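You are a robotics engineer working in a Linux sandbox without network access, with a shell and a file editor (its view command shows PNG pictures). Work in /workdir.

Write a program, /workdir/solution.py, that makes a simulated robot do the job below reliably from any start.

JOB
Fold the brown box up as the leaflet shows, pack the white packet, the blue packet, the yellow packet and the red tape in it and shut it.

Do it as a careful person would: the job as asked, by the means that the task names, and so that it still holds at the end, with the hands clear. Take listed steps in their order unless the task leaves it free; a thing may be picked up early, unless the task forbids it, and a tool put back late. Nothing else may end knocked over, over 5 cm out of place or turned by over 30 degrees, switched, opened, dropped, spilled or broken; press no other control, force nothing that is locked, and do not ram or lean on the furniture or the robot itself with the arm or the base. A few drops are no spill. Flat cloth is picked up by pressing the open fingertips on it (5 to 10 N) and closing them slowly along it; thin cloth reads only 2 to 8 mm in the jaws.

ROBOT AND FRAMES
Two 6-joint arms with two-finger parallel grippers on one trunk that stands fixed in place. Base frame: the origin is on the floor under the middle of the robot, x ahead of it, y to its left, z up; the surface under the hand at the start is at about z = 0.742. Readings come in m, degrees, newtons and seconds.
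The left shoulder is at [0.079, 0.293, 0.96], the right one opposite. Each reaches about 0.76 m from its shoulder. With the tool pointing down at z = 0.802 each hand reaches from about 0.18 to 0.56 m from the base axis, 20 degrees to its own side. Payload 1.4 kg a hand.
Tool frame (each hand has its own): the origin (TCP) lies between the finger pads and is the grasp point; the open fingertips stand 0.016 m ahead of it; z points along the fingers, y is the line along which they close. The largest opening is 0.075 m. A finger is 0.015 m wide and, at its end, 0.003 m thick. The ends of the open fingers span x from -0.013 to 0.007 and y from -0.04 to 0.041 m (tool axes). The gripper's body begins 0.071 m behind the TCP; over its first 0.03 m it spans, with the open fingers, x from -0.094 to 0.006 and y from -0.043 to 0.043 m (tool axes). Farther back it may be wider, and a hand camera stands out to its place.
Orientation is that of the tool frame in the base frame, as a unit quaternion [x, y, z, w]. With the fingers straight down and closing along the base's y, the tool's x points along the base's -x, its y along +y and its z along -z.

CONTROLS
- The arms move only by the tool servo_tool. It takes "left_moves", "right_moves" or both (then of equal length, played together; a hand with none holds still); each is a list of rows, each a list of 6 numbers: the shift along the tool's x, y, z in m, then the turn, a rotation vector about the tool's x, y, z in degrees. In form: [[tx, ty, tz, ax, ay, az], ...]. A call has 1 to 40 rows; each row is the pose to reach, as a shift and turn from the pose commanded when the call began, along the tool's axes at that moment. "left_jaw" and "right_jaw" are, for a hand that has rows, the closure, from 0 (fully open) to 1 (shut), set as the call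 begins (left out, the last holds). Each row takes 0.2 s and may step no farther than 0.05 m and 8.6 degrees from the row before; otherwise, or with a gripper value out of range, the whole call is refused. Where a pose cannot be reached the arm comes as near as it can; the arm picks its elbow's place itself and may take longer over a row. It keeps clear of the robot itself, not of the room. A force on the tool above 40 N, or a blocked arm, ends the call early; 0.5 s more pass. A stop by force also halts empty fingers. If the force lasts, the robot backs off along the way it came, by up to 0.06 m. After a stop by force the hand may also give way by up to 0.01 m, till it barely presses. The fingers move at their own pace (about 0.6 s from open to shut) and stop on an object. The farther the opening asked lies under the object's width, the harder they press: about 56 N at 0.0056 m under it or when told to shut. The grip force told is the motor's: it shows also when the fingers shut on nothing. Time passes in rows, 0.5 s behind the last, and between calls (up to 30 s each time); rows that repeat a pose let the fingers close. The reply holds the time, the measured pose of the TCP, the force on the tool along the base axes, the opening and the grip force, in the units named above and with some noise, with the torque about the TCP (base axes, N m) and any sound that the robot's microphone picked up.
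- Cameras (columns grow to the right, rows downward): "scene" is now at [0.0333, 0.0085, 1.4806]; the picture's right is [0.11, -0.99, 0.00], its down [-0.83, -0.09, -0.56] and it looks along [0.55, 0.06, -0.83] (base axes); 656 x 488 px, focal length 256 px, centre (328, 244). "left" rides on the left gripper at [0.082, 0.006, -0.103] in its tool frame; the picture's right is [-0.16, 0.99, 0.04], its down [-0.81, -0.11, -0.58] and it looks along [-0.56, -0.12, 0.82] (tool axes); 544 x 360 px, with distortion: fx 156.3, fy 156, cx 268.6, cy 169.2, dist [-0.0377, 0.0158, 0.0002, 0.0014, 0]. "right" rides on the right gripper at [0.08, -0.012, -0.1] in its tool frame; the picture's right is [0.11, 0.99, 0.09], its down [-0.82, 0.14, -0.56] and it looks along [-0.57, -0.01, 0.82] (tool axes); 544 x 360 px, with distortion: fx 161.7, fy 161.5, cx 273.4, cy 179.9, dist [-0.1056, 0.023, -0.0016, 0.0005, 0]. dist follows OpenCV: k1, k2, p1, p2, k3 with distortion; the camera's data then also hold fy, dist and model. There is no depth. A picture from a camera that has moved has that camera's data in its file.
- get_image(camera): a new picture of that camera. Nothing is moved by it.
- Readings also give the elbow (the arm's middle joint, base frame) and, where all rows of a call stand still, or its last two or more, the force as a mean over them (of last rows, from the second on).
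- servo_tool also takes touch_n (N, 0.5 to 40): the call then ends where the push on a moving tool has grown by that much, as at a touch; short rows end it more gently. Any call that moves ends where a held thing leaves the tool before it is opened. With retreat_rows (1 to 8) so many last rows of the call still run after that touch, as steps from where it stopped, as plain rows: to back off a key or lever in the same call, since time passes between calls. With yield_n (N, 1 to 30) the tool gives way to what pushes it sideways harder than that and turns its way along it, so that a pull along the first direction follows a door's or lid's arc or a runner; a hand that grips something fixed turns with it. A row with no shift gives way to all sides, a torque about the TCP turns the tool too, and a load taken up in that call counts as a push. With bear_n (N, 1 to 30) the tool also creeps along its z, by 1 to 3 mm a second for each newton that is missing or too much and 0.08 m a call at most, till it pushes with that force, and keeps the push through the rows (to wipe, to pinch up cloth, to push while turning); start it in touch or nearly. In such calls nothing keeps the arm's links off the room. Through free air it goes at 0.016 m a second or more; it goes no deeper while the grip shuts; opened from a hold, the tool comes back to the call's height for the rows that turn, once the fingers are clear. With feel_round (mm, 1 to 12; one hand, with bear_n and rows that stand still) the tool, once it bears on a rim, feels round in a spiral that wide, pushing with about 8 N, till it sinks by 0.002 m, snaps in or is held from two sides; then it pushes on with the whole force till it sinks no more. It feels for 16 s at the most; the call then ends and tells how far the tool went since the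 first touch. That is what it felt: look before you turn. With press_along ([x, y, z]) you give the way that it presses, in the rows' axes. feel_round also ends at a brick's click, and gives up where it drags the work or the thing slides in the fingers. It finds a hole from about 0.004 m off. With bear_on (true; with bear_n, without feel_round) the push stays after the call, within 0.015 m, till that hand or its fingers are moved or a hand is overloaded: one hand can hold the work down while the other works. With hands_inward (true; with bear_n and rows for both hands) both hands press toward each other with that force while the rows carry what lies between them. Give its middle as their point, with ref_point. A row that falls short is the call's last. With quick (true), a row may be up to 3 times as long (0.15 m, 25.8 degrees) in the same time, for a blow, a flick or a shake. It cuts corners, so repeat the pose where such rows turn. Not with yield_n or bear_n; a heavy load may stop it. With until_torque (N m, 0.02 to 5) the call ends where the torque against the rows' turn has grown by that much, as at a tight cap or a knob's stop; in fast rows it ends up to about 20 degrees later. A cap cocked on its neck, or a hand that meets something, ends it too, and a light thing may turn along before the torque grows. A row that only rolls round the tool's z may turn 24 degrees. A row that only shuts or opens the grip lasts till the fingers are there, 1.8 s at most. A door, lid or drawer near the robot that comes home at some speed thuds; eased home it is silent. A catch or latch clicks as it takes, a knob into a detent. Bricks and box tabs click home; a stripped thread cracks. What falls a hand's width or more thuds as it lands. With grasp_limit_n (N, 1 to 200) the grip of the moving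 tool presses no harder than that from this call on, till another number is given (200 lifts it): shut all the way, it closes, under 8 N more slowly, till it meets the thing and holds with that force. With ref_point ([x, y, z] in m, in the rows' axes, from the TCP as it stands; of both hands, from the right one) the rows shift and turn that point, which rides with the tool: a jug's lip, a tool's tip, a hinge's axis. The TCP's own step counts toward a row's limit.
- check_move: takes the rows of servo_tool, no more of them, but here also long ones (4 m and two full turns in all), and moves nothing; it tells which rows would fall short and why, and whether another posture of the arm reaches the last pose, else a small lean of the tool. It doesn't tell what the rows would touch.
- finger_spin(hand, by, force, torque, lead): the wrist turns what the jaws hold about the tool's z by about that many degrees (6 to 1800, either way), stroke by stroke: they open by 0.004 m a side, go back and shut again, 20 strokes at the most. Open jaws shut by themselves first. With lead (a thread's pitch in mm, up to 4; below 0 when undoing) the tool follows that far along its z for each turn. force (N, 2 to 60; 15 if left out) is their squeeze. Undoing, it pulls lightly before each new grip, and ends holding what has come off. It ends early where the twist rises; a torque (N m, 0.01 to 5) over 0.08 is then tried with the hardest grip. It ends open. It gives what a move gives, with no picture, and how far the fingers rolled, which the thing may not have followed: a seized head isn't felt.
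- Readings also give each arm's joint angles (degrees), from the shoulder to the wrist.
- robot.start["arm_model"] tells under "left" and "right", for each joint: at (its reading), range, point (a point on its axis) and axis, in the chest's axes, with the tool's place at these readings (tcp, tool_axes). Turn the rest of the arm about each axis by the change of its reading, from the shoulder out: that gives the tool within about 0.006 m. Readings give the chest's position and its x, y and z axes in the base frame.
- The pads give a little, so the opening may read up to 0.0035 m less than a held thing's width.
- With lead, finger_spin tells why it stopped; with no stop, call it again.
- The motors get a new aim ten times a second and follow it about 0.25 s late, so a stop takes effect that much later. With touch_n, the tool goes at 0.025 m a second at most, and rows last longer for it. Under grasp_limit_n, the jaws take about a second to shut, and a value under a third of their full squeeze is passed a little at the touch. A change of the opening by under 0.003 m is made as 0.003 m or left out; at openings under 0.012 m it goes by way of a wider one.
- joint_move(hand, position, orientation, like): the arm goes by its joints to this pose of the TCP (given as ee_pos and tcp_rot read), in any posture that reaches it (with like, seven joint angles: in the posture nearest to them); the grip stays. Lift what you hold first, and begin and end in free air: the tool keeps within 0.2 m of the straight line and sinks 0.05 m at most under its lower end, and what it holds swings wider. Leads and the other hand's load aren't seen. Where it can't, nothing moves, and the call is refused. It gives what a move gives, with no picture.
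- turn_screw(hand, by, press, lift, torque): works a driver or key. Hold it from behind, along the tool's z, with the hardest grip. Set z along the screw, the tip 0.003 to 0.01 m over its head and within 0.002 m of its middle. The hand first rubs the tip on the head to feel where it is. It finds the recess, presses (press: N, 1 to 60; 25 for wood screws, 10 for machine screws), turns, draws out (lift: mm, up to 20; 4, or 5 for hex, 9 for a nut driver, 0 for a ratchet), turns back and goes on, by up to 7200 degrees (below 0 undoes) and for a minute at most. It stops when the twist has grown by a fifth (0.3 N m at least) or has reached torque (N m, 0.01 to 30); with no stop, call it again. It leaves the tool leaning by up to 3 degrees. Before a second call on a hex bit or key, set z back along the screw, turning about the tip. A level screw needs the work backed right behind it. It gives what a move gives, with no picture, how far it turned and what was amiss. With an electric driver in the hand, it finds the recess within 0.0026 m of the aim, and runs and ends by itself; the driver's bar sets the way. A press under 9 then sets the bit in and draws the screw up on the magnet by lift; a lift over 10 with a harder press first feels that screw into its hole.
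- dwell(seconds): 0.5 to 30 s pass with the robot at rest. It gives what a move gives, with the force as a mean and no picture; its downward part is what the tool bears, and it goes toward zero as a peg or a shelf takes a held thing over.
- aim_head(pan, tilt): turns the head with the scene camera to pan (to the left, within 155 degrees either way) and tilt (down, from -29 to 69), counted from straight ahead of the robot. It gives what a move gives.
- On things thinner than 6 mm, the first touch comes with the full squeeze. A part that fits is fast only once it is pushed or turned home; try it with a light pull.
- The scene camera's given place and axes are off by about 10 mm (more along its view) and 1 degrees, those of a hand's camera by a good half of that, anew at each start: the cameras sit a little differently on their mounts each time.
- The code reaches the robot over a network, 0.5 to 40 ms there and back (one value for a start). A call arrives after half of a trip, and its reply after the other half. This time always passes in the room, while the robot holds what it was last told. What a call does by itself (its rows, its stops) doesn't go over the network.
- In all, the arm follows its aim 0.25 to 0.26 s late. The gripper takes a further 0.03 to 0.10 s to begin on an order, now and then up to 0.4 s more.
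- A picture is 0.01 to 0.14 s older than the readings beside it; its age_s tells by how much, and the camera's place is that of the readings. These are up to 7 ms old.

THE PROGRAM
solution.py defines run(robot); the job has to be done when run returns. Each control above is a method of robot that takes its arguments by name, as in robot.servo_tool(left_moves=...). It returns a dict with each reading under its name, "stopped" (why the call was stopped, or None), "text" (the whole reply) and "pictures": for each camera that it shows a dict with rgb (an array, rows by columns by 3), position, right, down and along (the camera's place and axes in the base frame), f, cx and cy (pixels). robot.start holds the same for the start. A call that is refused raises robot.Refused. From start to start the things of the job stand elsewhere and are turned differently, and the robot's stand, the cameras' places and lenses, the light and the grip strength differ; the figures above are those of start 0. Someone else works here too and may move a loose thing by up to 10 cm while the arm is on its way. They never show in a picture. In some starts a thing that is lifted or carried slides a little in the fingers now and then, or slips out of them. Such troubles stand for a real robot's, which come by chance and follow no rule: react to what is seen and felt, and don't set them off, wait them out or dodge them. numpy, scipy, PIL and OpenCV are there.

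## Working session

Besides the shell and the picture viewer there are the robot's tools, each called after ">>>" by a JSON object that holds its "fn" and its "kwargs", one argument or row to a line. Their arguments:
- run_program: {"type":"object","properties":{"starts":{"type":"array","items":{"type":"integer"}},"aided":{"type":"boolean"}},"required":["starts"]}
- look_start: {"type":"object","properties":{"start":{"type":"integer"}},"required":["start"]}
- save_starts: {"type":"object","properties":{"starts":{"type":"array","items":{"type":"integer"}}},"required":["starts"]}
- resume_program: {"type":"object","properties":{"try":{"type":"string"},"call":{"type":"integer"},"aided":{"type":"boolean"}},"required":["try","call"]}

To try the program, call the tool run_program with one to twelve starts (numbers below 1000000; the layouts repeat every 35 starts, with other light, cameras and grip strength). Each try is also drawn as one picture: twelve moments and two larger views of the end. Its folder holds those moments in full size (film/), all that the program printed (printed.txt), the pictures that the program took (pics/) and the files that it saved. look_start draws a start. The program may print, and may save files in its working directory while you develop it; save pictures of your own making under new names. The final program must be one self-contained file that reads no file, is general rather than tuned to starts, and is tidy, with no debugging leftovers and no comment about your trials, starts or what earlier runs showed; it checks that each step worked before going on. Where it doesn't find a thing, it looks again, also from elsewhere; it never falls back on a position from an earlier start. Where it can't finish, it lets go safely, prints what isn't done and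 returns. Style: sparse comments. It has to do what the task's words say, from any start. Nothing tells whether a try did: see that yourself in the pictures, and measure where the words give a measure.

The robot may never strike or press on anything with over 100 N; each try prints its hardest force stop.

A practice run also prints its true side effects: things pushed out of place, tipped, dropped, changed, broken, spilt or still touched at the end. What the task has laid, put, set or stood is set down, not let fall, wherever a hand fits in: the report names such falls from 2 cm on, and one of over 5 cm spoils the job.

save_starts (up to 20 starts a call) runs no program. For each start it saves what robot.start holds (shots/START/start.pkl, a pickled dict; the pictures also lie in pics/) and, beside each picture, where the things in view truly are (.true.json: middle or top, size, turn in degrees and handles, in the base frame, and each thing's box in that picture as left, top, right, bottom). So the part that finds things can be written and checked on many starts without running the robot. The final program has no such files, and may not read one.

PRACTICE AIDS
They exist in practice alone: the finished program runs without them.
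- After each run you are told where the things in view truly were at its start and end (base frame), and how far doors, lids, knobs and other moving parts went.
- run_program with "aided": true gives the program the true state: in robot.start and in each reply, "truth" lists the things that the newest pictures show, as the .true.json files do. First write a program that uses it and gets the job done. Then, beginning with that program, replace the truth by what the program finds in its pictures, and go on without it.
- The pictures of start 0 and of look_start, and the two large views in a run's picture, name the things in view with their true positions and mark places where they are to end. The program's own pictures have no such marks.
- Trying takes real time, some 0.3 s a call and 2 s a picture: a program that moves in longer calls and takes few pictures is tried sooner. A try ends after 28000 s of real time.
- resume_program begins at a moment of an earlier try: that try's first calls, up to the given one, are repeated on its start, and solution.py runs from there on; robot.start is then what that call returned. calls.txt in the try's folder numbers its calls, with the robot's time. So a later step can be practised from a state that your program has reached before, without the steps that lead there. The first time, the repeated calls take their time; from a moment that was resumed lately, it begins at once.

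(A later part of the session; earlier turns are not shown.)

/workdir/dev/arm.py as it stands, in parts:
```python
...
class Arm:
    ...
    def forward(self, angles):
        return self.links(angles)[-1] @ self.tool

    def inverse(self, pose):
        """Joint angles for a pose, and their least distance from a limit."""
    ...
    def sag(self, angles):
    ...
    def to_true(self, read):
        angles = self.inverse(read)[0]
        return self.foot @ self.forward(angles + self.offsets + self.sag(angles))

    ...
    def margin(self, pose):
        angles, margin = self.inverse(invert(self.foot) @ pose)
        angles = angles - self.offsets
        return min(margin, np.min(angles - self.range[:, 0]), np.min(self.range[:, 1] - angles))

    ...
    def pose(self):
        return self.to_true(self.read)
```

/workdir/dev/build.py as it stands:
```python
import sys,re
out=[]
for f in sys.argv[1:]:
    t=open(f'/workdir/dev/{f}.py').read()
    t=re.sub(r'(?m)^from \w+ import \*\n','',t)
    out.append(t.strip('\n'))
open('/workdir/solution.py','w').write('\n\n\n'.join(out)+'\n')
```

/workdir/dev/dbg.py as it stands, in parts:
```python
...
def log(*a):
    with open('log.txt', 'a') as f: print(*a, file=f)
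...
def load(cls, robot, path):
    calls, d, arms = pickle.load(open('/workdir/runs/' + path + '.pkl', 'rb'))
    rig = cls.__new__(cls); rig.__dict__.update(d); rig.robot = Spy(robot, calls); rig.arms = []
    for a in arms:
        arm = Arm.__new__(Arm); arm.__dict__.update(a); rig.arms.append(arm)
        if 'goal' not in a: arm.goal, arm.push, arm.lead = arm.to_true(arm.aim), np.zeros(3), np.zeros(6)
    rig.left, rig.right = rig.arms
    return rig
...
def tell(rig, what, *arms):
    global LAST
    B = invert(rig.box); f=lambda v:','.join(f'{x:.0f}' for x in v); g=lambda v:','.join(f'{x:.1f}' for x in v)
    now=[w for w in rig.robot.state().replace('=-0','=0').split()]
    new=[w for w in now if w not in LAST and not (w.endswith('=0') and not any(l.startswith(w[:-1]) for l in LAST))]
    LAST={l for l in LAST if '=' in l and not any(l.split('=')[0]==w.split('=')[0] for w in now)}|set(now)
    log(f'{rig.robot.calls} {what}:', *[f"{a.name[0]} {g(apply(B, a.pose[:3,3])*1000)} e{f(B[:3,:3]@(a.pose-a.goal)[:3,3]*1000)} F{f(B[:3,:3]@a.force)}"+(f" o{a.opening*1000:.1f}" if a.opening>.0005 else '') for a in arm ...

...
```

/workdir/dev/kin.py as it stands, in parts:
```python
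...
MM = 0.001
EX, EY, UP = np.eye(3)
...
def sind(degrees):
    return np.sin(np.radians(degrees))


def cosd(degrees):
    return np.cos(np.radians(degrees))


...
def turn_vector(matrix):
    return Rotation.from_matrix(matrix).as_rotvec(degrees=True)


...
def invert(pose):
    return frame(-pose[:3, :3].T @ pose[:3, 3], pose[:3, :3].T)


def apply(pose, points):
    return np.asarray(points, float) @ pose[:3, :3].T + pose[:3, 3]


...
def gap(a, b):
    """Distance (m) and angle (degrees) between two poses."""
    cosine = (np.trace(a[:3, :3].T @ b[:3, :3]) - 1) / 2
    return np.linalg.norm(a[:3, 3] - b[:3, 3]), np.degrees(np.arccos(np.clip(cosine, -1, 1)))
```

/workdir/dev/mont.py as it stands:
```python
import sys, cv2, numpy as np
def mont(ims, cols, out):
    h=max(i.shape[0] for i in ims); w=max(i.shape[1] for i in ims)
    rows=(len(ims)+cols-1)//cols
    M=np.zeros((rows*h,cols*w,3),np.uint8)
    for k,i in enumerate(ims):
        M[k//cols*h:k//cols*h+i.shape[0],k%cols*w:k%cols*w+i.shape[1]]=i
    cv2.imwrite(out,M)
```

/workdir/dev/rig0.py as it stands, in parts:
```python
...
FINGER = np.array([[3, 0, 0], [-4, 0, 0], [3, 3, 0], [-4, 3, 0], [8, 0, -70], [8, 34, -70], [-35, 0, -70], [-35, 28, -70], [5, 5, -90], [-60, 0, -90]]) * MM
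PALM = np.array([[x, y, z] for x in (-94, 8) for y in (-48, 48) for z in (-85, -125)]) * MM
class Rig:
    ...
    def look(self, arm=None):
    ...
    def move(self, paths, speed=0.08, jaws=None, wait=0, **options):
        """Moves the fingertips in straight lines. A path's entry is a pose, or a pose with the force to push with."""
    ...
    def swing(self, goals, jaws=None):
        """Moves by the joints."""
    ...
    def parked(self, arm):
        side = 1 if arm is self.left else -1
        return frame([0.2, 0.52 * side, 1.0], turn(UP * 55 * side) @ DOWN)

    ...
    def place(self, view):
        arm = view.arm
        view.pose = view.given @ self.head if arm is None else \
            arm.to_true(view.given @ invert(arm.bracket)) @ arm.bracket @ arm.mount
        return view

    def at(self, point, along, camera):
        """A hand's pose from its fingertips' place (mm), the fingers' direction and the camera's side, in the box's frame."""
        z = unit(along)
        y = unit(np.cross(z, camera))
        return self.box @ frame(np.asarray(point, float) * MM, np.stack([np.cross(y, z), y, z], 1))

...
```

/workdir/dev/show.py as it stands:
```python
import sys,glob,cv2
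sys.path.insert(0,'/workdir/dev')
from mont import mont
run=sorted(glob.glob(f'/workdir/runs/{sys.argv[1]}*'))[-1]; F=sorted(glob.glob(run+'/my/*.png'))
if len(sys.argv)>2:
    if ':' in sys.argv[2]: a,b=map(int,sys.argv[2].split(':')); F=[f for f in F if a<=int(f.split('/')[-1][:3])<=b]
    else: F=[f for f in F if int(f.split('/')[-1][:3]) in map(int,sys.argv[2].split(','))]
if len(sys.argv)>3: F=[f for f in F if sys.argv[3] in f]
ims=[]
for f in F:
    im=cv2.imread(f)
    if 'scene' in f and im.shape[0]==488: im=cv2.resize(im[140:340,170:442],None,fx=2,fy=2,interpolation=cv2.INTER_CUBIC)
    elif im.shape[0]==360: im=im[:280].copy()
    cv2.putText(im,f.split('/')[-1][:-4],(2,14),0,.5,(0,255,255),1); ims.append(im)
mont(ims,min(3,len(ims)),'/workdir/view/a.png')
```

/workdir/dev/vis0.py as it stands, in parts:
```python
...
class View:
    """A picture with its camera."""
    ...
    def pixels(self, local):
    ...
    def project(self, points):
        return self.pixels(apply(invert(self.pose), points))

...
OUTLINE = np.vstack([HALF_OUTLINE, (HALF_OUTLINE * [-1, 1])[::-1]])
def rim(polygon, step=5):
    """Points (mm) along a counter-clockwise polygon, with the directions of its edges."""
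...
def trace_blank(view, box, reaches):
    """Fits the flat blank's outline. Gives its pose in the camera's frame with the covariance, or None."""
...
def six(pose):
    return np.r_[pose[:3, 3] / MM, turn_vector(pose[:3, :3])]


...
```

>>> {"fn": "resume_program", "kwargs": {
  "try": "007_start21",
  "call": 34,
  "aided": true
}}

```text
start 21: the program ran to its end; ended at 77 s after 22 calls; force stops 0; side effects: kit box is still touched; picture: runs/015_start21/film.png
truly, at the start (base frame, m): brown box middle [0.386, -0.063, 0.75], turned 173.0 degrees; white packet middle [0.472, 0.172, 0.759], turned 78.0 degrees; brown box inside top [0.386, -0.065, 0.751], turned 173.0 degrees; blue packet middle [0.594, 0.135, 0.759], turned 65.0 degrees; yellow packet middle [0.4, 0.222, 0.758], turned -19.0 degrees; red tape middle [0.324, 0.18, 0.758], turned 21.0 degrees; brown box right side middle [0.27, -0.05, 0.75], turned to 0.0 degrees (shut 90.0, open 0.0); brown box right back ear middle [0.256, -0.171, 0.75], turned to 0.0 degrees (shut 90.0, open 0.0); brown box inner wall middle [0.407, 0.115, 0.75], turned to 0.0 degrees (shut 90.0, open 0.0); brown box wall top middle [0.404, 0.087, 0.75], turned to -0.0 degrees (shut 90.0, open 0.0); brown box right front ear middle [0.284, 0.072, 0.75], turned to -0.0 degrees (shut 90.0, open 0.0); brown box back wall middle [0.373, -0.185, 0.75], turned to -0.0 degrees (shut 90.0, open 0.0); brown box front wall middle [0.4, 0.058, 0.75], turned to -0.0 degrees (shut 90.0, open 0.0); small buffing wheel middle [0.301, 0.381, 0.755], turned -74.0 degrees; knurled nut middle [0.372, 0.382, 0.756], turned 108.0 degrees; large buffing wheel middle [0.226, 0.389, 0.755], turned -97.0 degrees
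truly, at the end (base frame, m): brown box middle [0.386, -0.063, 0.75], turned 173.0 degrees; white packet middle [0.472, 0.172, 0.759], turned 78.0 degrees; brown box inside top [0.386, -0.065, 0.751], turned 173.0 degrees; blue packet middle [0.594, 0.135, 0.759], turned 65.0 degrees; yellow packet middle [0.4, 0.222, 0.758], turned -19.0 degrees; red tape middle [0.324, 0.18, 0.758], turned 21.0 degrees; brown box left side middle [0.503, -0.077, 0.75], turned to 0.0 degrees (shut 90.0, open 0.0); brown box front wall middle [0.4, 0.058, 0.75], turned to 0.0 degrees (shut 90.0, open 0.0); brown box left front ear middle [0.517, 0.045, 0.75], turned to 0.0 degrees (shut 90.0, open 0.0); brown box wall top middle [0.404, 0.087, 0.75], turned to -0.0 degrees (shut 90.0, open 0.0); brown box left back ear middle [0.489, -0.197, 0.75], turned to 0.0 degrees (shut 90.0, open 0.0); brown box inner wall middle [0.407, 0.115, 0.75], turned to -0.0 degrees (shut 90.0, open 0.0); brown box back wall middle [0.372, -0.185, 0.75], turned to 0.0 degrees (shut 90.0, open 0.0); box leaflet middle [0.665, -0.13, 0.881], turned -91.0 degrees; brown box right front ear middle [0.284, 0.072, 0.75], turned to 0.0 degrees (shut 90.0, open 0.0); brown box right side middle [0.27, -0.05, 0.75], turned to -0.0 degrees (shut 90.0, open 0.0)
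truly, parts that move: brown box right side turns from 90 (shut) to 0 (open) degrees: 0 at the start, 0 to 0 on the way, -0 at the end; brown box right back ear turns from 90 (shut) to 0 (open) degrees: 0 at the start, 0 to 0 on the way, -0 at the end; brown box inner wall turns from 90 (shut) to 0 (open) degrees: 0 at the start, 0 to 0 on the way, -0 at the end; brown box wall top turns from 90 (shut) to 0 (open) degrees: -0 at the start, -0 to -0 on the way, -0 at the end; brown box right front ear turns from 90 (shut) to 0 (open) degrees: -0 at the start, -0 to -0 on the way, 0 at the end; brown box back wall turns from 90 (shut) to 0 (open) degrees: -0 at the start, -0 to -0 on the way, 0 at the end; brown box front wall turns from 90 (shut) to 0 (open) degrees: -0 at the start, -0 to -0 on the way, 0 at the end; brown box lid flap turns from 90 (shut) to 0 (open) degrees: 0 at the start, 0 to 0 on the way, 0 at the end
```

```bash
cd /workdir; cat $(ls -d runs/* | tail -1)/log.txt | cut -c1-200; python3 dev/show.py 015
```

```text
36 over: l -57.6,-78.7,8.7 e2,1,-1 F1,-1,1 | box386,-63,750/173/0
37 hold: l -57.3,-82.2,-1.7 e3,-2,-4 F3,-1,22 |
40 down 6 4: r -114.0,34.5,4.1 e0,-0,1 F-1,-2,4 o69.9 |
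      finger [-148.8   27.1    0.5 -148.8   42.1    0.5]
42 in1: r -110.8,34.5,4.6 e-3,-1,2 F-1,-1,3 o70.2 |
      finger [-145.8   27.1    1.3 -145.7   42.1    1.2]
43 in2: r -107.0,34.3,4.7 e1,-1,2 F-2,1,2 o70.2 |
      finger [-141.9   26.8    1.  -141.9   41.8    0.9]
44 in3: r -103.5,33.7,5.2 e5,-1,3 F-3,-1,2 o70.2 |
      finger [-138.3   26.4    1.  -138.2   41.4    0.9]
45 in4: r -97.4,34.7,5.5 e11,-0,3 F0,1,2 o70.2 |
      finger [-132.2   27.5    0.4 -132.1   42.5    0.5]
46 in5: r -92.2,35.1,6.1 e16,0,3 F-1,3,3 o70.2 |
      finger [-126.9   27.9    0.5 -126.8   42.9    0.5]
47 in6: r -84.2,35.1,7.0 e24,0,4 F1,1,3 o70.2 |
      finger [-118.8   28.3    0.4 -118.6   43.3    0.5]
48 in7: r -76.3,36.9,8.3 e32,2,6 F-5,-1,4 o70.2 |
      finger [-110.7   30.2    0.6 -110.4   45.2    0.9]
50 up0: r -70.8,39.3,9.8 e37,4,7 F-2,-1,2 o69.9 |
      finger [-104.9   32.6    1.4 -104.7   47.6    1.9]
51 up5: r -64.4,41.8,12.5 e43,7,5 F-0,0,0 o69.9 |
      finger [-98.3  35.3   3.2 -98.1  50.3   3.9]
52 up10: r -62.1,43.3,13.9 e45,8,2 F2,1,0 o69.9 |
      finger [-95.9  36.8   4.2 -95.7  51.8   5. ]
53 up20: r -58.7,45.2,13.0 e46,10,-7 F-1,-0,-0 o69.9 |
      finger [-92.4  38.8   3.  -92.2  53.8   3.9]
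55 off: r -113.9,36.3,42.0 e1,1,-2 F3,3,-1 o69.9 |
  # 56 servo_tool None ['right hand out of reach, approached as far as the arm can: row 2 (row 2: joint 4 at its end (1 is at the shoulder); short by 0.007 m and 3.0 degrees)']
```

View /workdir/view/a.png

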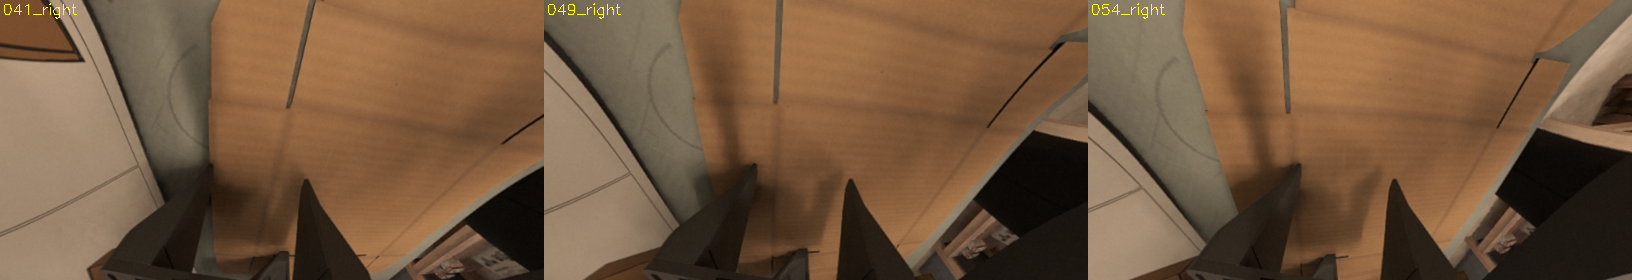

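```bash
cd /workdir/dev; cat > t6.py <<'E'
from dbg import *
import json,glob
class F: start={'truth':None}; Refused=None
rig=load(Rig,F,'007_start21/survey')
R=rig.right
print(rig.box[:3,3],turn_vector(rig.box[:3,:3]), six(R.mount), R.offsets)
out=[]
for f in sorted(glob.glob('../runs/015_start21/pics/*right.json'))[:1]+sorted(glob.glob('../runs/012_start21/pics/*right.json'))[:2]:
    j=json.load(open(f)); j['rgb']=cv2.imread(f[:-4]+'png')[:,:,::-1]
    v=View(j); v.arm=R; rig.place(v)
    S=5
    im=cv2.resize(j['rgb'][:,:,::-1],None,fx=S,fy=S,interpolation=cv2.INTER_CUBIC)
    im=(255*(im/255.)**.6).astype(np.uint8)
    for p in v.project(apply(rig.box,(rim(OUTLINE,3)[0]+1.5*UP)*MM)): cv2.circle(im,tuple(((p+.5)*S).astype(int)),2,(0,255,0),-1)
    op=[.0699,0,.0406][len(out)]
    for s in (-1,1):
      for x in (-.0075,0,.0075):
        for t in (0,.003):
          p=v.pixels(apply(invert(R.bracket@R.mount),[x,s*(op/2+t),0])); cv2.circle(im,tuple(((p+.5)*S).astype(int)),2,(0,0,255),-1)
    out.append(im[120*S:240*S,190*S:330*S])
cv2.imwrite('../view/a.png',np.hstack(out))
E
python3 t6.py
```

```text
[ 0.4 -0.1  0.8] [  0.    0.  173.2] [ 4.5 -6.8  0.3  0.1  0.1 -0.1] [ 0.1 -0.7 -0.   5.8  1.2 -1.4]
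```

View /workdir/view/a.png

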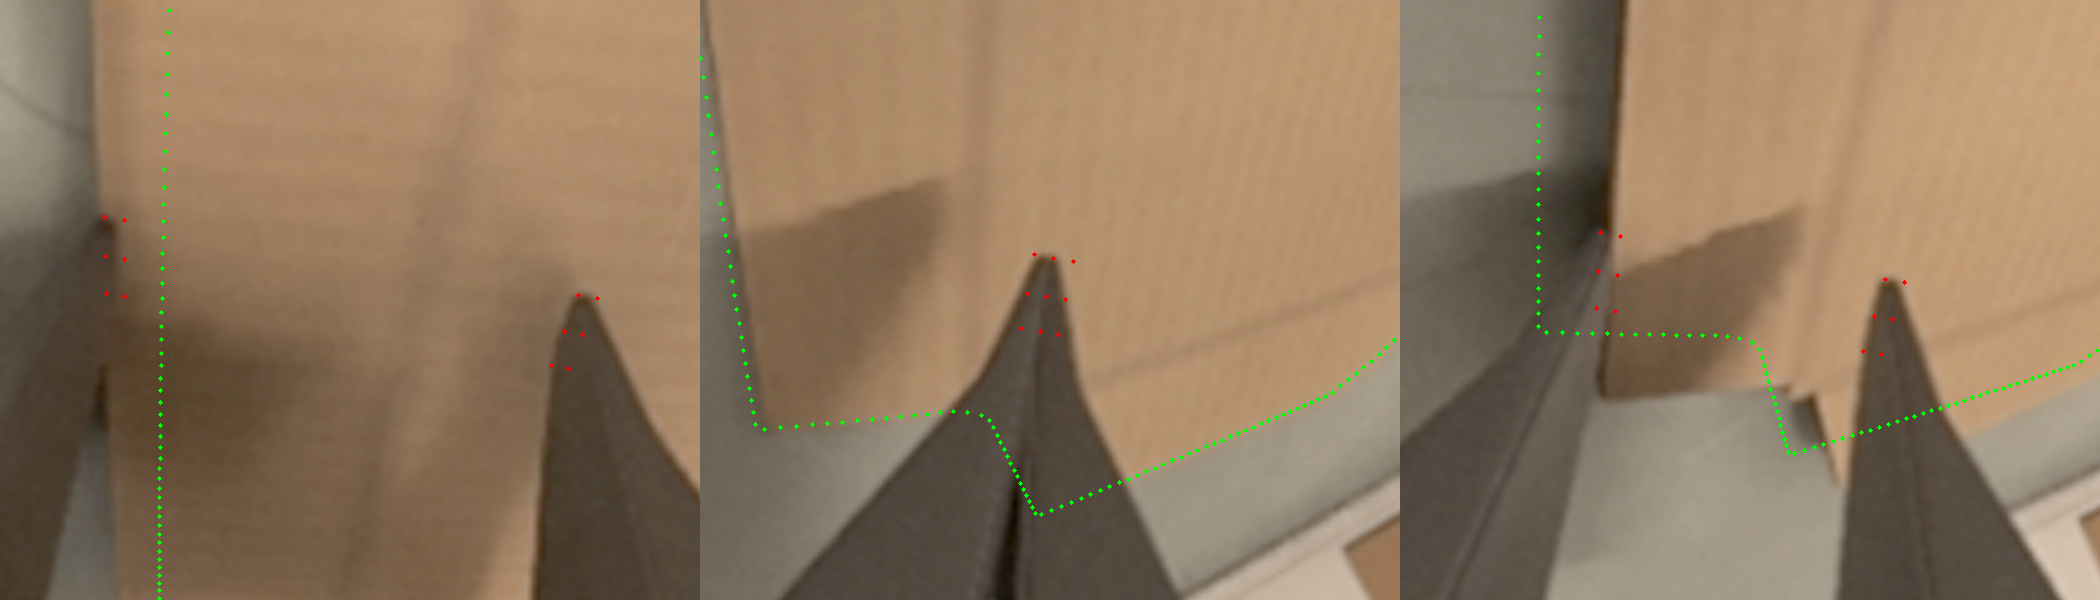

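```bash
cd /workdir/dev; cat > t7.py <<'E'
from dbg import *
import json,glob,sys
class F: start={'truth':None}; Refused=None
rig=load(Rig,F,'007_start21/survey')
np.set_printoptions(precision=2)
for run in sys.argv[1:]:
  for f in sorted(glob.glob(f'../runs/{run}*/pics/*t.json')):
    R=rig.right if 'right' in f else rig.left
    j=json.load(open(f)); j['rgb']=cv2.imread(f[:-4]+'png')[:,:,::-1]
    v=View(j); v.arm=R; rig.place(v)
    to_camera = invert(R.bracket @ R.mount)
    for body in (PALM, FINGER + EY * .07 / 2, (FINGER + EY * .07 / 2) * [1, -1, 1]):
        cv2.fillConvexPoly(v.hidden, cv2.convexHull(v.pixels(apply(to_camera, body)).astype(np.int32)), 1)
    v.hidden = cv2.dilate(v.hidden, np.ones((15, 15), np.uint8))
    t=trace_blank(v,rig.box,(25,16,10,6,3,2))
    if not t: print(f,'none'); continue
    read=v.given@invert(R.bracket); q=R.inverse(read)[0]
    tip=rig.box@invert(t[0])@to_camera
    qt=R.inverse(invert(R.foot)@tip)[0]
    print(f[8:11],f[-14:-5],q.round(0),'dq',qt-q-R.offsets-R.sag(q),'sag',R.sag(q)[3:],'tip',((tip-R.to_true(read))[:3,3]*1000).round(1))
E
python3 t7.py 007 014 015
```

```text
007 /000_left [16. 13. 95. 73. 90. 16.] dq [ 0.21 -0.03 -0.11  0.14  0.06  0.34] sag [-0.    0.01  0.  ] tip [-0.4 -1.   0.7]
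007 000_right [44. 16. 91. 73. 90. 44.] dq [ 0.29  0.37 -0.36 -0.2   0.08  0.33] sag [ 0.03  0.02 -0.  ] tip [ 0.8  2.7 -0.7]
007 /007_left [ 33.  51.  57.  73.  51. -88.] dq [-0.13 -0.24  0.49 -0.27 -0.09  0.14] sag [ 0.03  0.13 -0.  ] tip [ 0.1  1.1 -0.1]
007 /009_left [ 39.  17. 111.  22.  67. -83.] dq [ 0.    0.15 -0.22  0.1  -0.04  0.16] sag [0.36 0.06 0.01] tip [ 0.4 -0.4  0. ]
007 /011_left [ 12. -12. 148.  -3.  45. -67.] dq [ 0.48 -0.08  0.63 -0.91  0.24  0.33] sag [0.49 0.1  0.01] tip [-1.7 -1.9 -1.5]
007 /014_left [ 13.  25. 103.  34.  43.  18.] dq [ 0.03 -0.54  0.46 -0.25  0.22  0.13] sag [ 0.2   0.17 -0.02] tip [-0.9  0.4  1.1]
007 /016_left [ 48.  -7. 148. -13. 102.  34.] dq [ 0.04 -0.06 -0.06  0.13 -0.15  0.03] sag [ 0.55 -0.02 -0.01] tip [-0.6 -0.5  0.3]
007 /018_left [56. 23. 93. 43. 92. 51.] dq [ 0.    0.05 -0.07 -0.08  0.09 -0.01] sag [ 0.27  0.02 -0.01] tip [ 0.5 -0.4  0.1]
007 /021_left [33. 46. 64. 64. 54. 52.] dq [ 0.01 -0.35  0.63 -0.4   0.11 -0.08] sag [ 0.1   0.15 -0.01] tip [-0.7  0.6 -0.3]
007 025_right [-12.  36.  73.  75.  59. -69.] dq [-0.01 -0.09  0.01 -0.08  0.04 -0.05] sag [-0.02  0.1  -0.01] tip [ 0.3 -0.2  0.4]
007 028_right [-29.  -0. 148.  -0.  39. -50.] dq [ 0.12 -0.06  0.08  0.08  0.   -0.01] sag [ 0.35  0.14 -0.  ] tip [-0.6  1.  -0.2]
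007 030_right [ -1.  -7. 128.  41.  55. -36.] dq [-0.2   0.25 -0.4   0.44 -0.04 -0.22] sag [ 0.23  0.12 -0.01] tip [ 0.4 -0.8  0.7]
007 032_right [  0. -27. 162.  -8.  66. -13.] dq [ 0.05  0.09 -0.04 -0.02  0.12 -0.  ] sag [ 0.54  0.05 -0.  ] tip [ 0.2 -0.1 -0.2]
007 035_right [ 25.  -0. 121.  39.  92.  37.] dq [ 0.02 -0.05  0.04 -0.15 -0.04  0.01] sag [ 0.25  0.01 -0.01] tip [0.3 0.4 0.1]
007 037_right [ 44.  41.  64.  79. 119.  94.] dq [ 0.02 -0.46  0.74 -0.55  0.08  0.1 ] sag [-0.01 -0.09  0.  ] tip [-0.2 -0.3  0.1]
007 039_right [ 64.  21. 117.  19. 134. 105.] dq [-0.01  0.17 -0.17  0.3   0.03  0.11] sag [ 0.29 -0.13 -0.02] tip [-0.  -0.6 -0.6]
../runs/007_start21/pics/133_left.json none
007 /136_left [ 18.  53. 109. -58.  31.  79.] dq [ 2.56 -0.78  2.56 -3.16  3.47  1.43] sag [ 0.54  0.05 -0.03] tip [-11.2 -15.6   0.9]
../runs/007_start21/pics/140_left.json none
007 /143_left [ 18.  53. 109. -58.  31.  79.] dq [ 2.41 -0.74  1.81 -1.99  3.16  1.85] sag [ 0.54  0.05 -0.03] tip [ -8.9 -15.4   1.8]
007 /146_left [ 18.  53. 109. -58.  31.  79.] dq [ 2.68 -1.07  2.92 -3.11  3.78  1.36] sag [ 0.54  0.05 -0.03] tip [-12.  -16.    1.3]
014 057_right [ 29.  58.  66.  61.  83. -53.] dq [ 0.62 -2.72  4.54 -2.66  0.45  0.56] sag [-0.03  0.   -0.  ] tip [-7.  -0.2  2.1]
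014 067_right [ 27.  64.  53.  72.  80. -54.] dq [ 0.55 -4.3   7.63 -3.94  0.18  0.5 ] sag [-0.09  0.02 -0.01] tip [-11.1  -1.8   2.5]
014 078_right [ 28.  66.  52.  76.  78. -54.] dq [ 0.56 -4.64  8.16 -4.25  0.34  0.18] sag [-0.14  0.02 -0.01] tip [-10.9  -2.7   2.8]
015 052_right [ 27.  62.  57.  60.  85. -55.] dq [-0.5   1.5  -0.62  1.44 -1.67 -0.52] sag [ 0.04 -0.   -0.  ] tip [-7.9 -2.7 -8.5]
015 061_right [ 28.  61.  61.  64.  82. -53.] dq [ 0.47 -3.35  5.49 -3.    0.5   0.46] sag [-0.03  0.01 -0.  ] tip [-7.5 -1.7  3.4]
015 067_right [ 29.  60.  62.  67.  81. -53.] dq [ 0.64 -3.45  5.94 -3.4   0.34  0.68] sag [-0.08  0.01 -0.01] tip [-9.1 -0.9  2. ]
```

```bash
cd /workdir/dev; cat > t6.py <<'E'
from dbg import *
import json,glob
class F: start={'truth':None}; Refused=None
rig=load(Rig,F,'007_start21/survey')
R=rig.right
np.set_printoptions(precision=4)
print(rig.box[:3,3],turn_vector(rig.box[:3,:3]), six(R.mount), R.offsets, six(R.foot))
out=[]
for f in sorted(glob.glob('../runs/015_start21/pics/*right.json'))[2:]+['../runs/007_start21/pics/037_right.json']:
    j=json.load(open(f)); print({k:v for k,v in j.items()}); j['rgb']=cv2.imread(f[:-4]+'png')[:,:,::-1]
    v=View(j); v.arm=R; rig.place(v)
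    S=2
    im=cv2.resize(j['rgb'][:,:,::-1],None,fx=S,fy=S,interpolation=cv2.INTER_CUBIC)
    for p in v.project(apply(rig.box,(rim(OUTLINE,3)[0]+1.5*UP)*MM)): cv2.circle(im,tuple(((p+.5)*S).astype(int)),1,(0,255,0),-1)
    out.append(im)
cv2.imwrite('../view/a.png',np.hstack(out))
E
python3 t6.py; cat ../runs/015_start21/calls.txt | tail -22 | cut -c1-300
```

```text
[ 0.3848 -0.0611  0.7523] [  0.       0.     173.2239] [ 4.5186 -6.8444  0.2843  0.0991  0.1123 -0.0595] [ 0.0585 -0.7043 -0.041   5.8283  1.156  -1.4098] [31.1266  1.0823 -6.937  -0.4061 -0.5346  0.0001]
{'position': [0.4502, -0.1923, 0.8688], 'right': [-0.9888, 0.0065, 0.1494], 'down': [0.1018, 0.7602, 0.6416], 'along': [-0.1094, 0.6497, -0.7523], 'f': 180.3, 'cx': 263.7, 'cy': 175.4, 'fy': 179.4, 'dist': [-0.116, 0.0333, -0.0021, -0.0021, 0], 'model': 'radial', 'age_s': 0.04}
{'position': [0.3198, 0.055, 0.9584], 'right': [0.6863, 0.7062, -0.1744], 'down': [0.4061, -0.1732, 0.8973], 'along': [0.6034, -0.6865, -0.4056], 'f': 180.3, 'cx': 263.7, 'cy': 175.4, 'fy': 179.4, 'dist': [-0.116, 0.0333, -0.0021, -0.0021, 0], 'model': 'radial', 'age_s': 0.047}
35 55.9 s servo_tool
36 57.2 s servo_tool
37 59.1 s servo_tool
38 63.8 s servo_tool
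39 65.0 s servo_tool
40 66.1 s servo_tool
41 66.1 s get_image
42 67.0 s servo_tool
43 67.8 s servo_tool
44 68.5 s servo_tool
45 69.2 s servo_tool
46 69.9 s servo_tool
47 70.7 s servo_tool
48 71.4 s servo_tool
49 71.4 s get_image
50 72.1 s servo_tool
51 72.9 s servo_tool
52 73.6 s servo_tool
53 74.5 s servo_tool
54 74.5 s get_image
55 75.8 s servo_tool
56 76.8 s servo_tool
```

View /workdir/view/a.png

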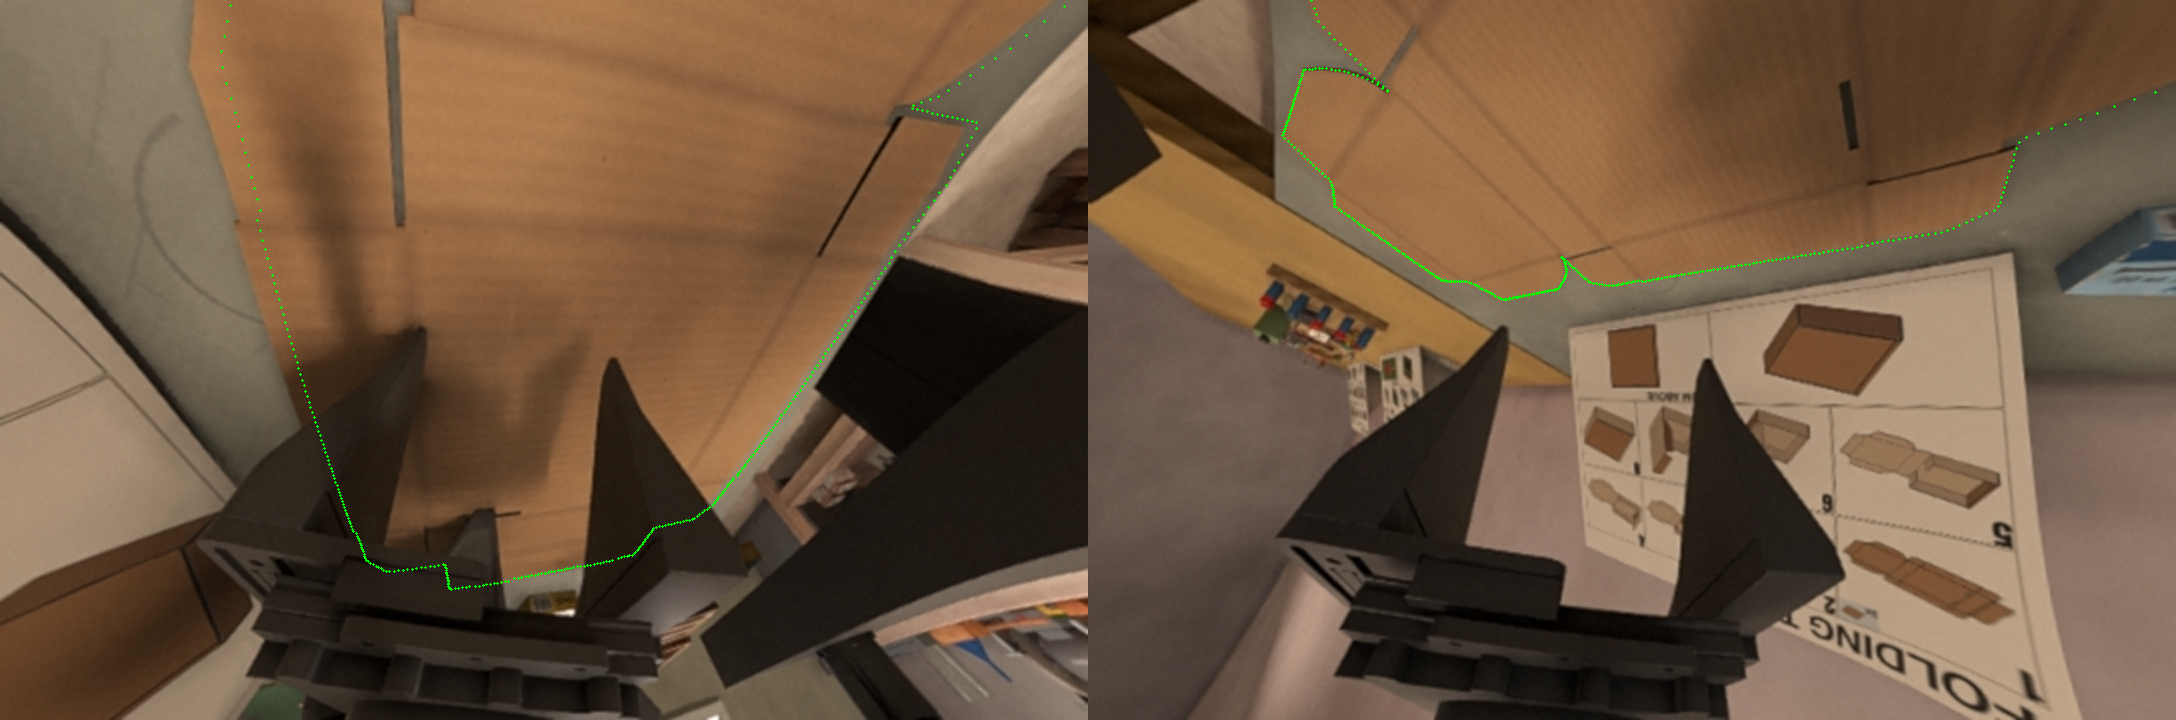

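```bash
cd /workdir/dev; cat > t7.py <<'E'
from dbg import *
import vis0
import json,glob,sys
class F: start={'truth':None}; Refused=None
rig=load(Rig,F,'007_start21/survey')
np.set_printoptions(precision=2)
for run in sys.argv[1:]:
  for f in sorted(glob.glob(f'../runs/{run}*/pics/*t.json')):
    R=rig.right if 'right' in f else rig.left
    j=json.load(open(f)); j['rgb']=cv2.imread(f[:-4]+'png')[:,:,::-1]
    v=View(j); v.arm=R; rig.place(v)
    to_camera = invert(R.bracket @ R.mount)
    for body in (PALM, FINGER + EY * .07 / 2, (FINGER + EY * .07 / 2) * [1, -1, 1]):
        cv2.fillConvexPoly(v.hidden, cv2.convexHull(v.pixels(apply(to_camera, body)).astype(np.int32)), 1)
    v.hidden = cv2.dilate(v.hidden, np.ones((15, 15), np.uint8))
    t=trace_blank(v,rig.box,(25,16,10,6,3,2,2,2))
    if not t: print(f,'none'); continue
    read=v.given@invert(R.bracket); q=R.inverse(read)[0]; q0=q+R.offsets+R.sag(q)
    W=np.linalg.cholesky(np.linalg.inv(t[1]*.1)).T
    def res(d): return np.r_[W@six(invert(R.foot@R.forward(q0+d)@invert(to_camera))@rig.box@invert(t[0])), d/[.3,.3,.3,2,2,2]]
    r=least_squares(res,np.zeros(6))
    print(f[8:11],f[-14:-5],q.round(0),'dq',r.x,'res',r.fun[:6].round(1),'sag',R.sag(q)[3:])
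E
python3 t7.py 014 015
```

```text
014 057_right [ 29.  58.  66.  61.  83. -53.] dq [ 0.06 -0.2   0.98 -0.3  -0.34 -0.07] res [ 0.2 -0.2 -0.1 -0.4 -2.4 -6.3] sag [-0.03  0.   -0.  ]
014 067_right [ 27.  64.  53.  72.  80. -54.] dq [-0.1  -1.27  3.26 -1.15 -0.77 -0.25] res [  0.9  -0.9  -0.5  -1.7  -7.6 -12.1] sag [-0.09  0.02 -0.01]
014 078_right [ 28.  66.  52.  76.  78. -54.] dq [-0.24 -0.68  2.22 -0.4  -0.69 -0.83] res [  0.6  -0.6  -0.5  -1.2  -4.6 -12.7] sag [-0.14  0.02 -0.01]
015 052_right [ 27.  62.  57.  60.  85. -55.] dq [-0.35  0.63  0.5   0.74 -1.39 -0.32] res [ 0.  -0.1 -0.2 -0.2  0.   1.4] sag [ 0.04 -0.   -0.  ]
015 061_right [ 28.  61.  61.  64.  82. -53.] dq [-0.19 -0.94  2.11 -0.82 -0.47 -0.22] res [ 0.5 -0.5 -0.4 -1.1 -5.1 -8.9] sag [-0.03  0.01 -0.  ]
015 067_right [ 29.  60.  62.  67.  81. -53.] dq [-0.   -0.54  1.7  -0.57 -0.48 -0.05] res [ 0.4 -0.4 -0.3 -0.8 -3.7 -9.3] sag [-0.08  0.01 -0.01]
```

```bash
cd /workdir/dev; cat > x2.py <<'E'
from dbg import *
def run(robot):
    rig = load(Rig, robot, '007_start21/survey')
    L,R=rig.arms
    def check(what):
        v=rig.look(R); t=trace_blank(v,rig.box,(25,16,10,6,3,2,2,2))
        r=robot.dwell(seconds=.5)
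        tip=rig.box@invert(t[0])@invert(R.bracket@R.mount) if t else R.pose
        log(what,R.inverse(R.read)[0],r['right_joint angles'],'err',(tip-R.pose)[:3,3]*1000,turn_vector(tip[:3,:3]@R.pose[:3,:3].T),r['chest position'],r['chest axes'][0], gap(R.forward(R.inverse(R.read)[0]),R.read)[0].round(4))
    for x,z in ((60,60),(0,60),(-60,60),(-110,60),(-110,15),(-60,15),(0,15),(60,15),(-110,15)):
        rig.swing({R:rig.at([x,-20,z],[0,0,-1],EY)}); check((x,z))
    hold=lambda z: rig.at([-20,-150,z],[0,.6,-.8],EX)
    rig.swing({L:hold(60)},{L:0}); rig.move({L:hold(10)}); rig.move({L:[hold(2),(hold(2),-18*UP)]},speed=.04); tell(rig,'hold',L); check('held')
E
python3 build.py kin arm vis0 rig0 dbg x2
```

```text
(no output)
```

>>> {"fn": "resume_program", "kwargs": {
  "try": "007_start21",
  "call": 34
}}

```text
start 21: the program ran to its end; ended at 84 s after 32 calls; force stops 0; side effects: kit box front is still touched; picture: runs/016_start21/film.png
truly, at the start (base frame, m): brown box middle [0.386, -0.063, 0.75], turned 173.0 degrees; white packet middle [0.472, 0.172, 0.759], turned 78.0 degrees; brown box inside top [0.386, -0.065, 0.751], turned 173.0 degrees; blue packet middle [0.594, 0.135, 0.759], turned 65.0 degrees; yellow packet middle [0.4, 0.222, 0.758], turned -19.0 degrees; red tape middle [0.324, 0.18, 0.758], turned 21.0 degrees; brown box right side middle [0.27, -0.05, 0.75], turned to 0.0 degrees (shut 90.0, open 0.0); brown box right back ear middle [0.256, -0.171, 0.75], turned to 0.0 degrees (shut 90.0, open 0.0); brown box inner wall middle [0.407, 0.115, 0.75], turned to 0.0 degrees (shut 90.0, open 0.0); brown box wall top middle [0.404, 0.087, 0.75], turned to -0.0 degrees (shut 90.0, open 0.0); brown box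 right front ear middle [0.284, 0.072, 0.75], turned to -0.0 degrees (shut 90.0, open 0.0); brown box back wall middle [0.373, -0.185, 0.75], turned to -0.0 degrees (shut 90.0, open 0.0); brown box front wall middle [0.4, 0.058, 0.75], turned to -0.0 degrees (shut 90.0, open 0.0); small buffing wheel middle [0.301, 0.381, 0.755], turned -74.0 degrees; knurled nut middle [0.372, 0.382, 0.756], turned 108.0 degrees; large buffing wheel middle [0.226, 0.389, 0.755], turned -97.0 degrees
truly, at the end (base frame, m): brown box middle [0.386, -0.063, 0.75], turned 173.0 degrees; white packet middle [0.472, 0.172, 0.759], turned 78.0 degrees; brown box inside top [0.386, -0.065, 0.751], turned 173.0 degrees; blue packet middle [0.594, 0.135, 0.759], turned 65.0 degrees; yellow packet middle [0.4, 0.222, 0.758], turned -19.0 degrees; red tape middle [0.324, 0.18, 0.758], turned 21.0 degrees; brown box wall top middle [0.404, 0.087, 0.75], turned to 0.3 degrees (shut 90.0, open 0.0); brown box inner wall middle [0.407, 0.115, 0.75], turned to -0.0 degrees (shut 90.0, open 0.0); brown box left side middle [0.503, -0.076, 0.75], turned to 0.0 degrees (shut 90.0, open 0.0); brown box front wall middle [0.4, 0.058, 0.75], turned to -0.0 degrees (shut 90.0, open 0.0); brown box left front ear middle [0.517, 0.045, 0.75], turned to 0.0 degrees (shut 90.0, open 0.0); brown box left back ear middle [0.489, -0.197, 0.75], turned to 0.0 degrees (shut 90.0, open 0.0); brown box right front ear middle [0.284, 0.072, 0.75], turned to -0.0 degrees (shut 90.0, open 0.0); brown box back wall middle [0.373, -0.185, 0.75], turned to -0.0 degrees (shut 90.0, open 0.0); box leaflet middle [0.665, -0.13, 0.881], turned -91.0 degrees; brown box right side middle [0.27, -0.05, 0.75], turned to -0.0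 degrees (shut 90.0, open 0.0)
truly, parts that move: brown box right side turns from 90 (shut) to 0 (open) degrees: 0 at the start, 0 to 0 on the way, -0 at the end; brown box right back ear turns from 90 (shut) to 0 (open) degrees: 0 at the start, 0 to 0 on the way, 0 at the end; brown box inner wall turns from 90 (shut) to 0 (open) degrees: 0 at the start, 0 to 0 on the way, -0 at the end; brown box wall top turns from 90 (shut) to 0 (open) degrees: -0 at the start, -0 to 0.3 on the way, 0.3 at the end; brown box right front ear turns from 90 (shut) to 0 (open) degrees: -0 at the start, -0 to -0 on the way, -0 at the end; brown box back wall turns from 90 (shut) to 0 (open) degrees: -0 at the start, -0 to -0 on the way, -0 at the end; brown box front wall turns from 90 (shut) to 0 (open) degrees: -0 at the start, -0 to -0 on the way, -0 at the end; brown box lid flap turns from 90 (shut) to 0 (open) degrees: 0 at the start, 0 to 0 on the way, 0 at the end
```

```bash
cd /workdir; cat $(ls -d runs/* | tail -1)/log.txt | cut -c1-250
```

```text
(60, 60) [ 50.4  33.1  96.6  44.5  88.3 -31.5] [50.4, 33.1, 0.0, 96.6, 44.6, 88.3, -31.5] err [-2.2  2.  -0.8] [0.2 0.2 0.1] [0.0001, -0.0, 0.9601] [1.0, 0.0, 0.0] 0.0001
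(0, 60) [ 43.4  40.3  84.1  49.5  88.3 -38.5] [43.4, 40.3, 0.0, 84.0, 49.6, 88.4, -38.5] err [-2.8  3.5 -0.5] [0.2 0.  0.1] [0.0001, -0.0, 0.9601] [1.0, 0.0, 0.0] 0.0001
(-60, 60) [ 37.6  49.9  67.3  56.9  88.3 -44.3] [37.6, 50.1, 0.0, 66.8, 57.2, 88.2, -44.3] err [-3.6  3.1 -0.4] [0.3 0.2 0.2] [0.0001, -0.0, 0.9601] [1.0, 0.0, 0.0] 0.0001
(-110, 60) [ 33.7  62.2  44.3  67.5  88.4 -48.5] [33.5, 62.3, 0.0, 44.7, 67.4, 88.4, -48.4] err [-13.1  -2.8   1.4] [ 0.4  0.3 -0.5] [0.0001, -0.0, 0.9601] [1.0, 0.0, 0.0] 0.0001
(-110, 15) [ 33.8  64.   51.   59.1  88.1 -47.8] [33.8, 64.1, 0.0, 50.8, 59.2, 88.2, -47.7] err [-11.3  -2.4   1.2] [ 0.3  0.3 -0.3] [0.0001, -0.0, 0.9601] [1.0, 0.0, 0.0] 0.0001
(-60, 15) [ 37.7  53.5  71.3  49.3  88.2 -44. ] [37.7, 53.5, 0.0, 71.3, 49.3, 88.2, -44.0] err [-2.7  1.7 -1.3] [ 0.3  0.3 -0. ] [0.0001, -0.0, 0.9601] [1.0, 0.0, 0.0] 0.0001
(0, 15) [ 43.5  45.   87.2  42.4  88.2 -38.4] [43.4, 44.9, 0.0, 87.4, 42.3, 88.1, -38.4] err [-1.7  1.5 -0.9] [ 0.3  0.2 -0.1] [0.0001, -0.0, 0.9601] [1.0, 0.0, 0.0] 0.0001
(60, 15) [ 50.   38.1  99.8  36.4  88.1 -31.6] [50.1, 38.0, 0.0, 99.9, 36.3, 88.2, -31.6] err [-2.9  2.6 -1.1] [0.3 0.1 0.2] [0.0001, -0.0, 0.9601] [1.0, 0.0, 0.0] 0.0001
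(-110, 15) [ 33.7  64.   51.   59.1  88.1 -48.1] [33.7, 64.1, 0.0, 50.9, 59.4, 88.1, -48.1] err [-12.   -1.7   0.9] [ 0.4  0.3 -0.2] [0.0001, -0.0, 0.9601] [1.0, 0.0, 0.0] 0.0001
55 hold: l -18.6,-151.4,-0.7 e1,-1,-3 F0,2,20 |
held [ 33.7  64.1  50.9  59.3  88.1 -48.1] [33.7, 64.1, 0.0, 50.9, 59.4, 88.1, -48.1] err [-11.8  -1.4   1.6] [ 0.4  0.2 -0.2] [-0.0002, -0.0, 0.9601] [1.0, 0.0, 0.0003] 0.0001
```

```bash
cd /workdir/dev; cat > t7.py <<'E'
from dbg import *
import vis0
import json,glob,sys
class F: start={'truth':None}; Refused=None
rig=load(Rig,F,'007_start21/survey')
np.set_printoptions(precision=1)
for run in sys.argv[1:]:
  for f in sorted(glob.glob(f'../runs/{run}*/pics/*right.json')):
    R=rig.right if 'right' in f else rig.left
    j=json.load(open(f)); j['rgb']=cv2.imread(f[:-4]+'png')[:,:,::-1]
    v=View(j); v.arm=R; rig.place(v)
    to_camera = invert(R.bracket @ R.mount)
    for body in (PALM, FINGER + EY * .07 / 2, (FINGER + EY * .07 / 2) * [1, -1, 1]):
        cv2.fillConvexPoly(v.hidden, cv2.convexHull(v.pixels(apply(to_camera, body)).astype(np.int32)), 1)
    v.hidden = cv2.dilate(v.hidden, np.ones((15, 15), np.uint8))
    t=trace_blank(v,rig.box,(25,16,10,6,3,2,2,2))
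    if not t: print(f,'none'); continue
    read=v.given@invert(R.bracket); q=R.inverse(read)[0]
    tip=rig.box@invert(t[0])@to_camera
    print(f[8:11],f[-14:-11],q.round(0),read[:3,3]*1000,'true-read',(tip-read)[:3,3]*1000,'model',(R.to_true(read)-read)[:3,3]*1000,turn_vector(tip[:3,:3]@read[:3,:3].T))
E
python3 t7.py 007 016 014
```

```text
007 000 [44. 16. 91. 73. 90. 44.] [266.8 -60.3 944.2] true-read [  6.5 -11.1  -0.2] model [  5.6 -13.9   0.5] [-5.1  2.6  1.4]
007 025 [-12.  36.  73.  75.  59. -69.] [ 454.8 -325.1  900.5] true-read [-1.8  8.7  3.1] model [-2.1  8.9  2.7] [-0.5  4.5  1.4]
007 028 [-29.  -0. 148.  -0.  39. -50.] [ 373.5 -332.9  851.8] true-read [  4.4  14.2 -11. ] model [  5.   13.1 -10.8] [0.5 4.4 0.3]
007 030 [ -1.  -7. 128.  41.  55. -36.] [ 334.3 -222.5  911.4] true-read [-1.1  3.2 -5.6] model [-1.5  4.  -6.3] [-1.8  4.6  0.8]
007 032 [  0. -27. 162.  -8.  66. -13.] [ 343.3 -232.9  880.2] true-read [  4.    2.6 -18.7] model [  3.8   2.7 -18.6] [-2.3  4.7 -0.1]
007 035 [ 25.  -0. 121.  39.  92.  37.] [ 336.1 -150.4  894.4] true-read [-0.2 -7.6 -6.1] model [-0.5 -8.  -6.2] [-4.1  4.   1.1]
007 037 [ 44.  41.  64.  79. 119.  94.] [404.  -39.9 897.4] true-read [  5.1 -13.4   1.1] model [  5.3 -13.    1. ] [-5.4  3.3  1.3]
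007 039 [ 64.  21. 117.  19. 134. 105.] [329.1  37.1 847.5] true-read [ 14.7 -16.5 -11.6] model [ 14.7 -15.9 -11.1] [-7.5  1.4  0.6]
016 045 [ 50.  33.  97.  45.  88. -31.] [315.  -18.5 811.5] true-read [  8.4 -14.2  -1.4] model [ 10.2 -16.   -0.6] [-5.5  2.4  1.4]
016 049 [ 43.  40.  84.  50.  88. -38.] [380.2 -27.1 813.5] true-read [  4.8 -11.   -1.3] model [  7.3 -14.1  -0.8] [-5.1  2.9  1.5]
016 052 [ 38.  50.  67.  57.  88. -44.] [441.6 -37.4 813. ] true-read [ 1.7 -9.4 -1.3] model [  5.1 -12.4  -0.9] [-4.9  3.5  1.6]
016 056 [ 34.  62.  45.  67.  88. -48.] [493.9 -43.6 812. ] true-read [ -8.9 -14.2   0.7] model [  3.7 -11.1  -1.3] [-4.4  4.2  1.1]
016 059 [ 34.  64.  51.  59.  88. -48.] [491.6 -43.  767.4] true-read [ -6.9 -14.5   0.1] model [  4.1 -11.5  -1.2] [-4.5  4.1  1.1]
016 062 [ 38.  53.  71.  49.  88. -44.] [440.8 -36.5 767.2] true-read [  3.4 -11.6  -2.2] model [  5.5 -12.8  -0.9] [-4.8  3.8  1.4]
016 066 [ 43.  45.  87.  42.  88. -38.] [378.2 -27.8 767.6] true-read [  6.  -13.2  -1.6] model [  7.8 -14.5  -0.6] [-5.2  3.1  1.4]
016 069 [ 50.  38. 100.  36.  88. -32.] [317.2 -20.1 766.7] true-read [  7.8 -14.2  -1.6] model [ 10.4 -16.2  -0.7] [-5.5  2.5  1.6]
016 073 [ 34.  64.  51.  59.  88. -48.] [492.2 -44.  767.6] true-read [ -7.6 -13.   -0.3] model [  4.  -11.5  -1.2] [-4.4  4.1  1.2]
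016 079 [ 34.  64.  51.  59.  88. -48.] [491.5 -43.9 767.6] true-read [ -7.5 -13.    0.1] model [  4.  -11.5  -1.2] [-4.4  4.1  1.2]
014 057 [ 29.  58.  66.  61.  83. -53.] [ 446.4 -103.1  760.1] true-read [-3.2 -9.4  5.5] model [ 3.8 -9.1  3.3] [-4.2  3.1  1.7]
014 067 [ 27.  64.  53.  72.  80. -54.] [ 448.9 -103.8  764. ] true-read [ -7.1 -10.1   7.3] model [ 4.  -8.3  4.8] [-3.8  3.5  1.7]
014 078 [ 28.  66.  52.  76.  78. -54.] [ 428.2 -102.6  763.3] true-read [ -6.  -10.8   9.2] model [ 4.9 -8.2  6.3] [-3.7  3.2  2.2]
```

```bash
cd /workdir/dev; cat > x2.py <<'E'
from dbg import *
def run(robot):
    rig = load(Rig, robot, '007_start21/survey')
    L,R=rig.arms
    def check(R,what):
        v=rig.look(R); t=trace_blank(v,rig.box,(25,16,10,6,3,2,2,2))
        if not t: return log(what,'none')
        tip=rig.box@invert(t[0])@invert(R.bracket@R.mount)
        q=R.inverse(R.read)[0]
        log(R.name[0],what,q.round(0),'err',(tip-R.pose)[:3,3]*1000,turn_vector(tip[:3,:3]@R.pose[:3,:3].T),'sd',np.sqrt(np.diag(t[1]))*.3,(R.sag(q)[3]/.5).round(2))
    for A,cam in ((R,EY),(L,-EY)):
      for x,lean in ((0,0),(-50,0),(-70,0),(-80,0),(-90,0),(-100,0),(-115,0),(-130,0),(-130,15),(-130,30),(-170,30),(-210,30)):
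        p=rig.at([x,-20 if A is R else -40,50],[-sind(lean),0,-cosd(lean)],cam)
        if A.margin(p)<1: continue
        if x<-150: p[2,3]+=.05
        if x<-200: continue
        rig.swing({A:p}); check(A,(x,lean))
      rig.swing({A:rig.at([0,0,120],-UP,cam)});rig.swing({A:rig.parked(A)})
E
python3 build.py kin arm vis0 rig0 dbg x2
```

```text
(no output)
```

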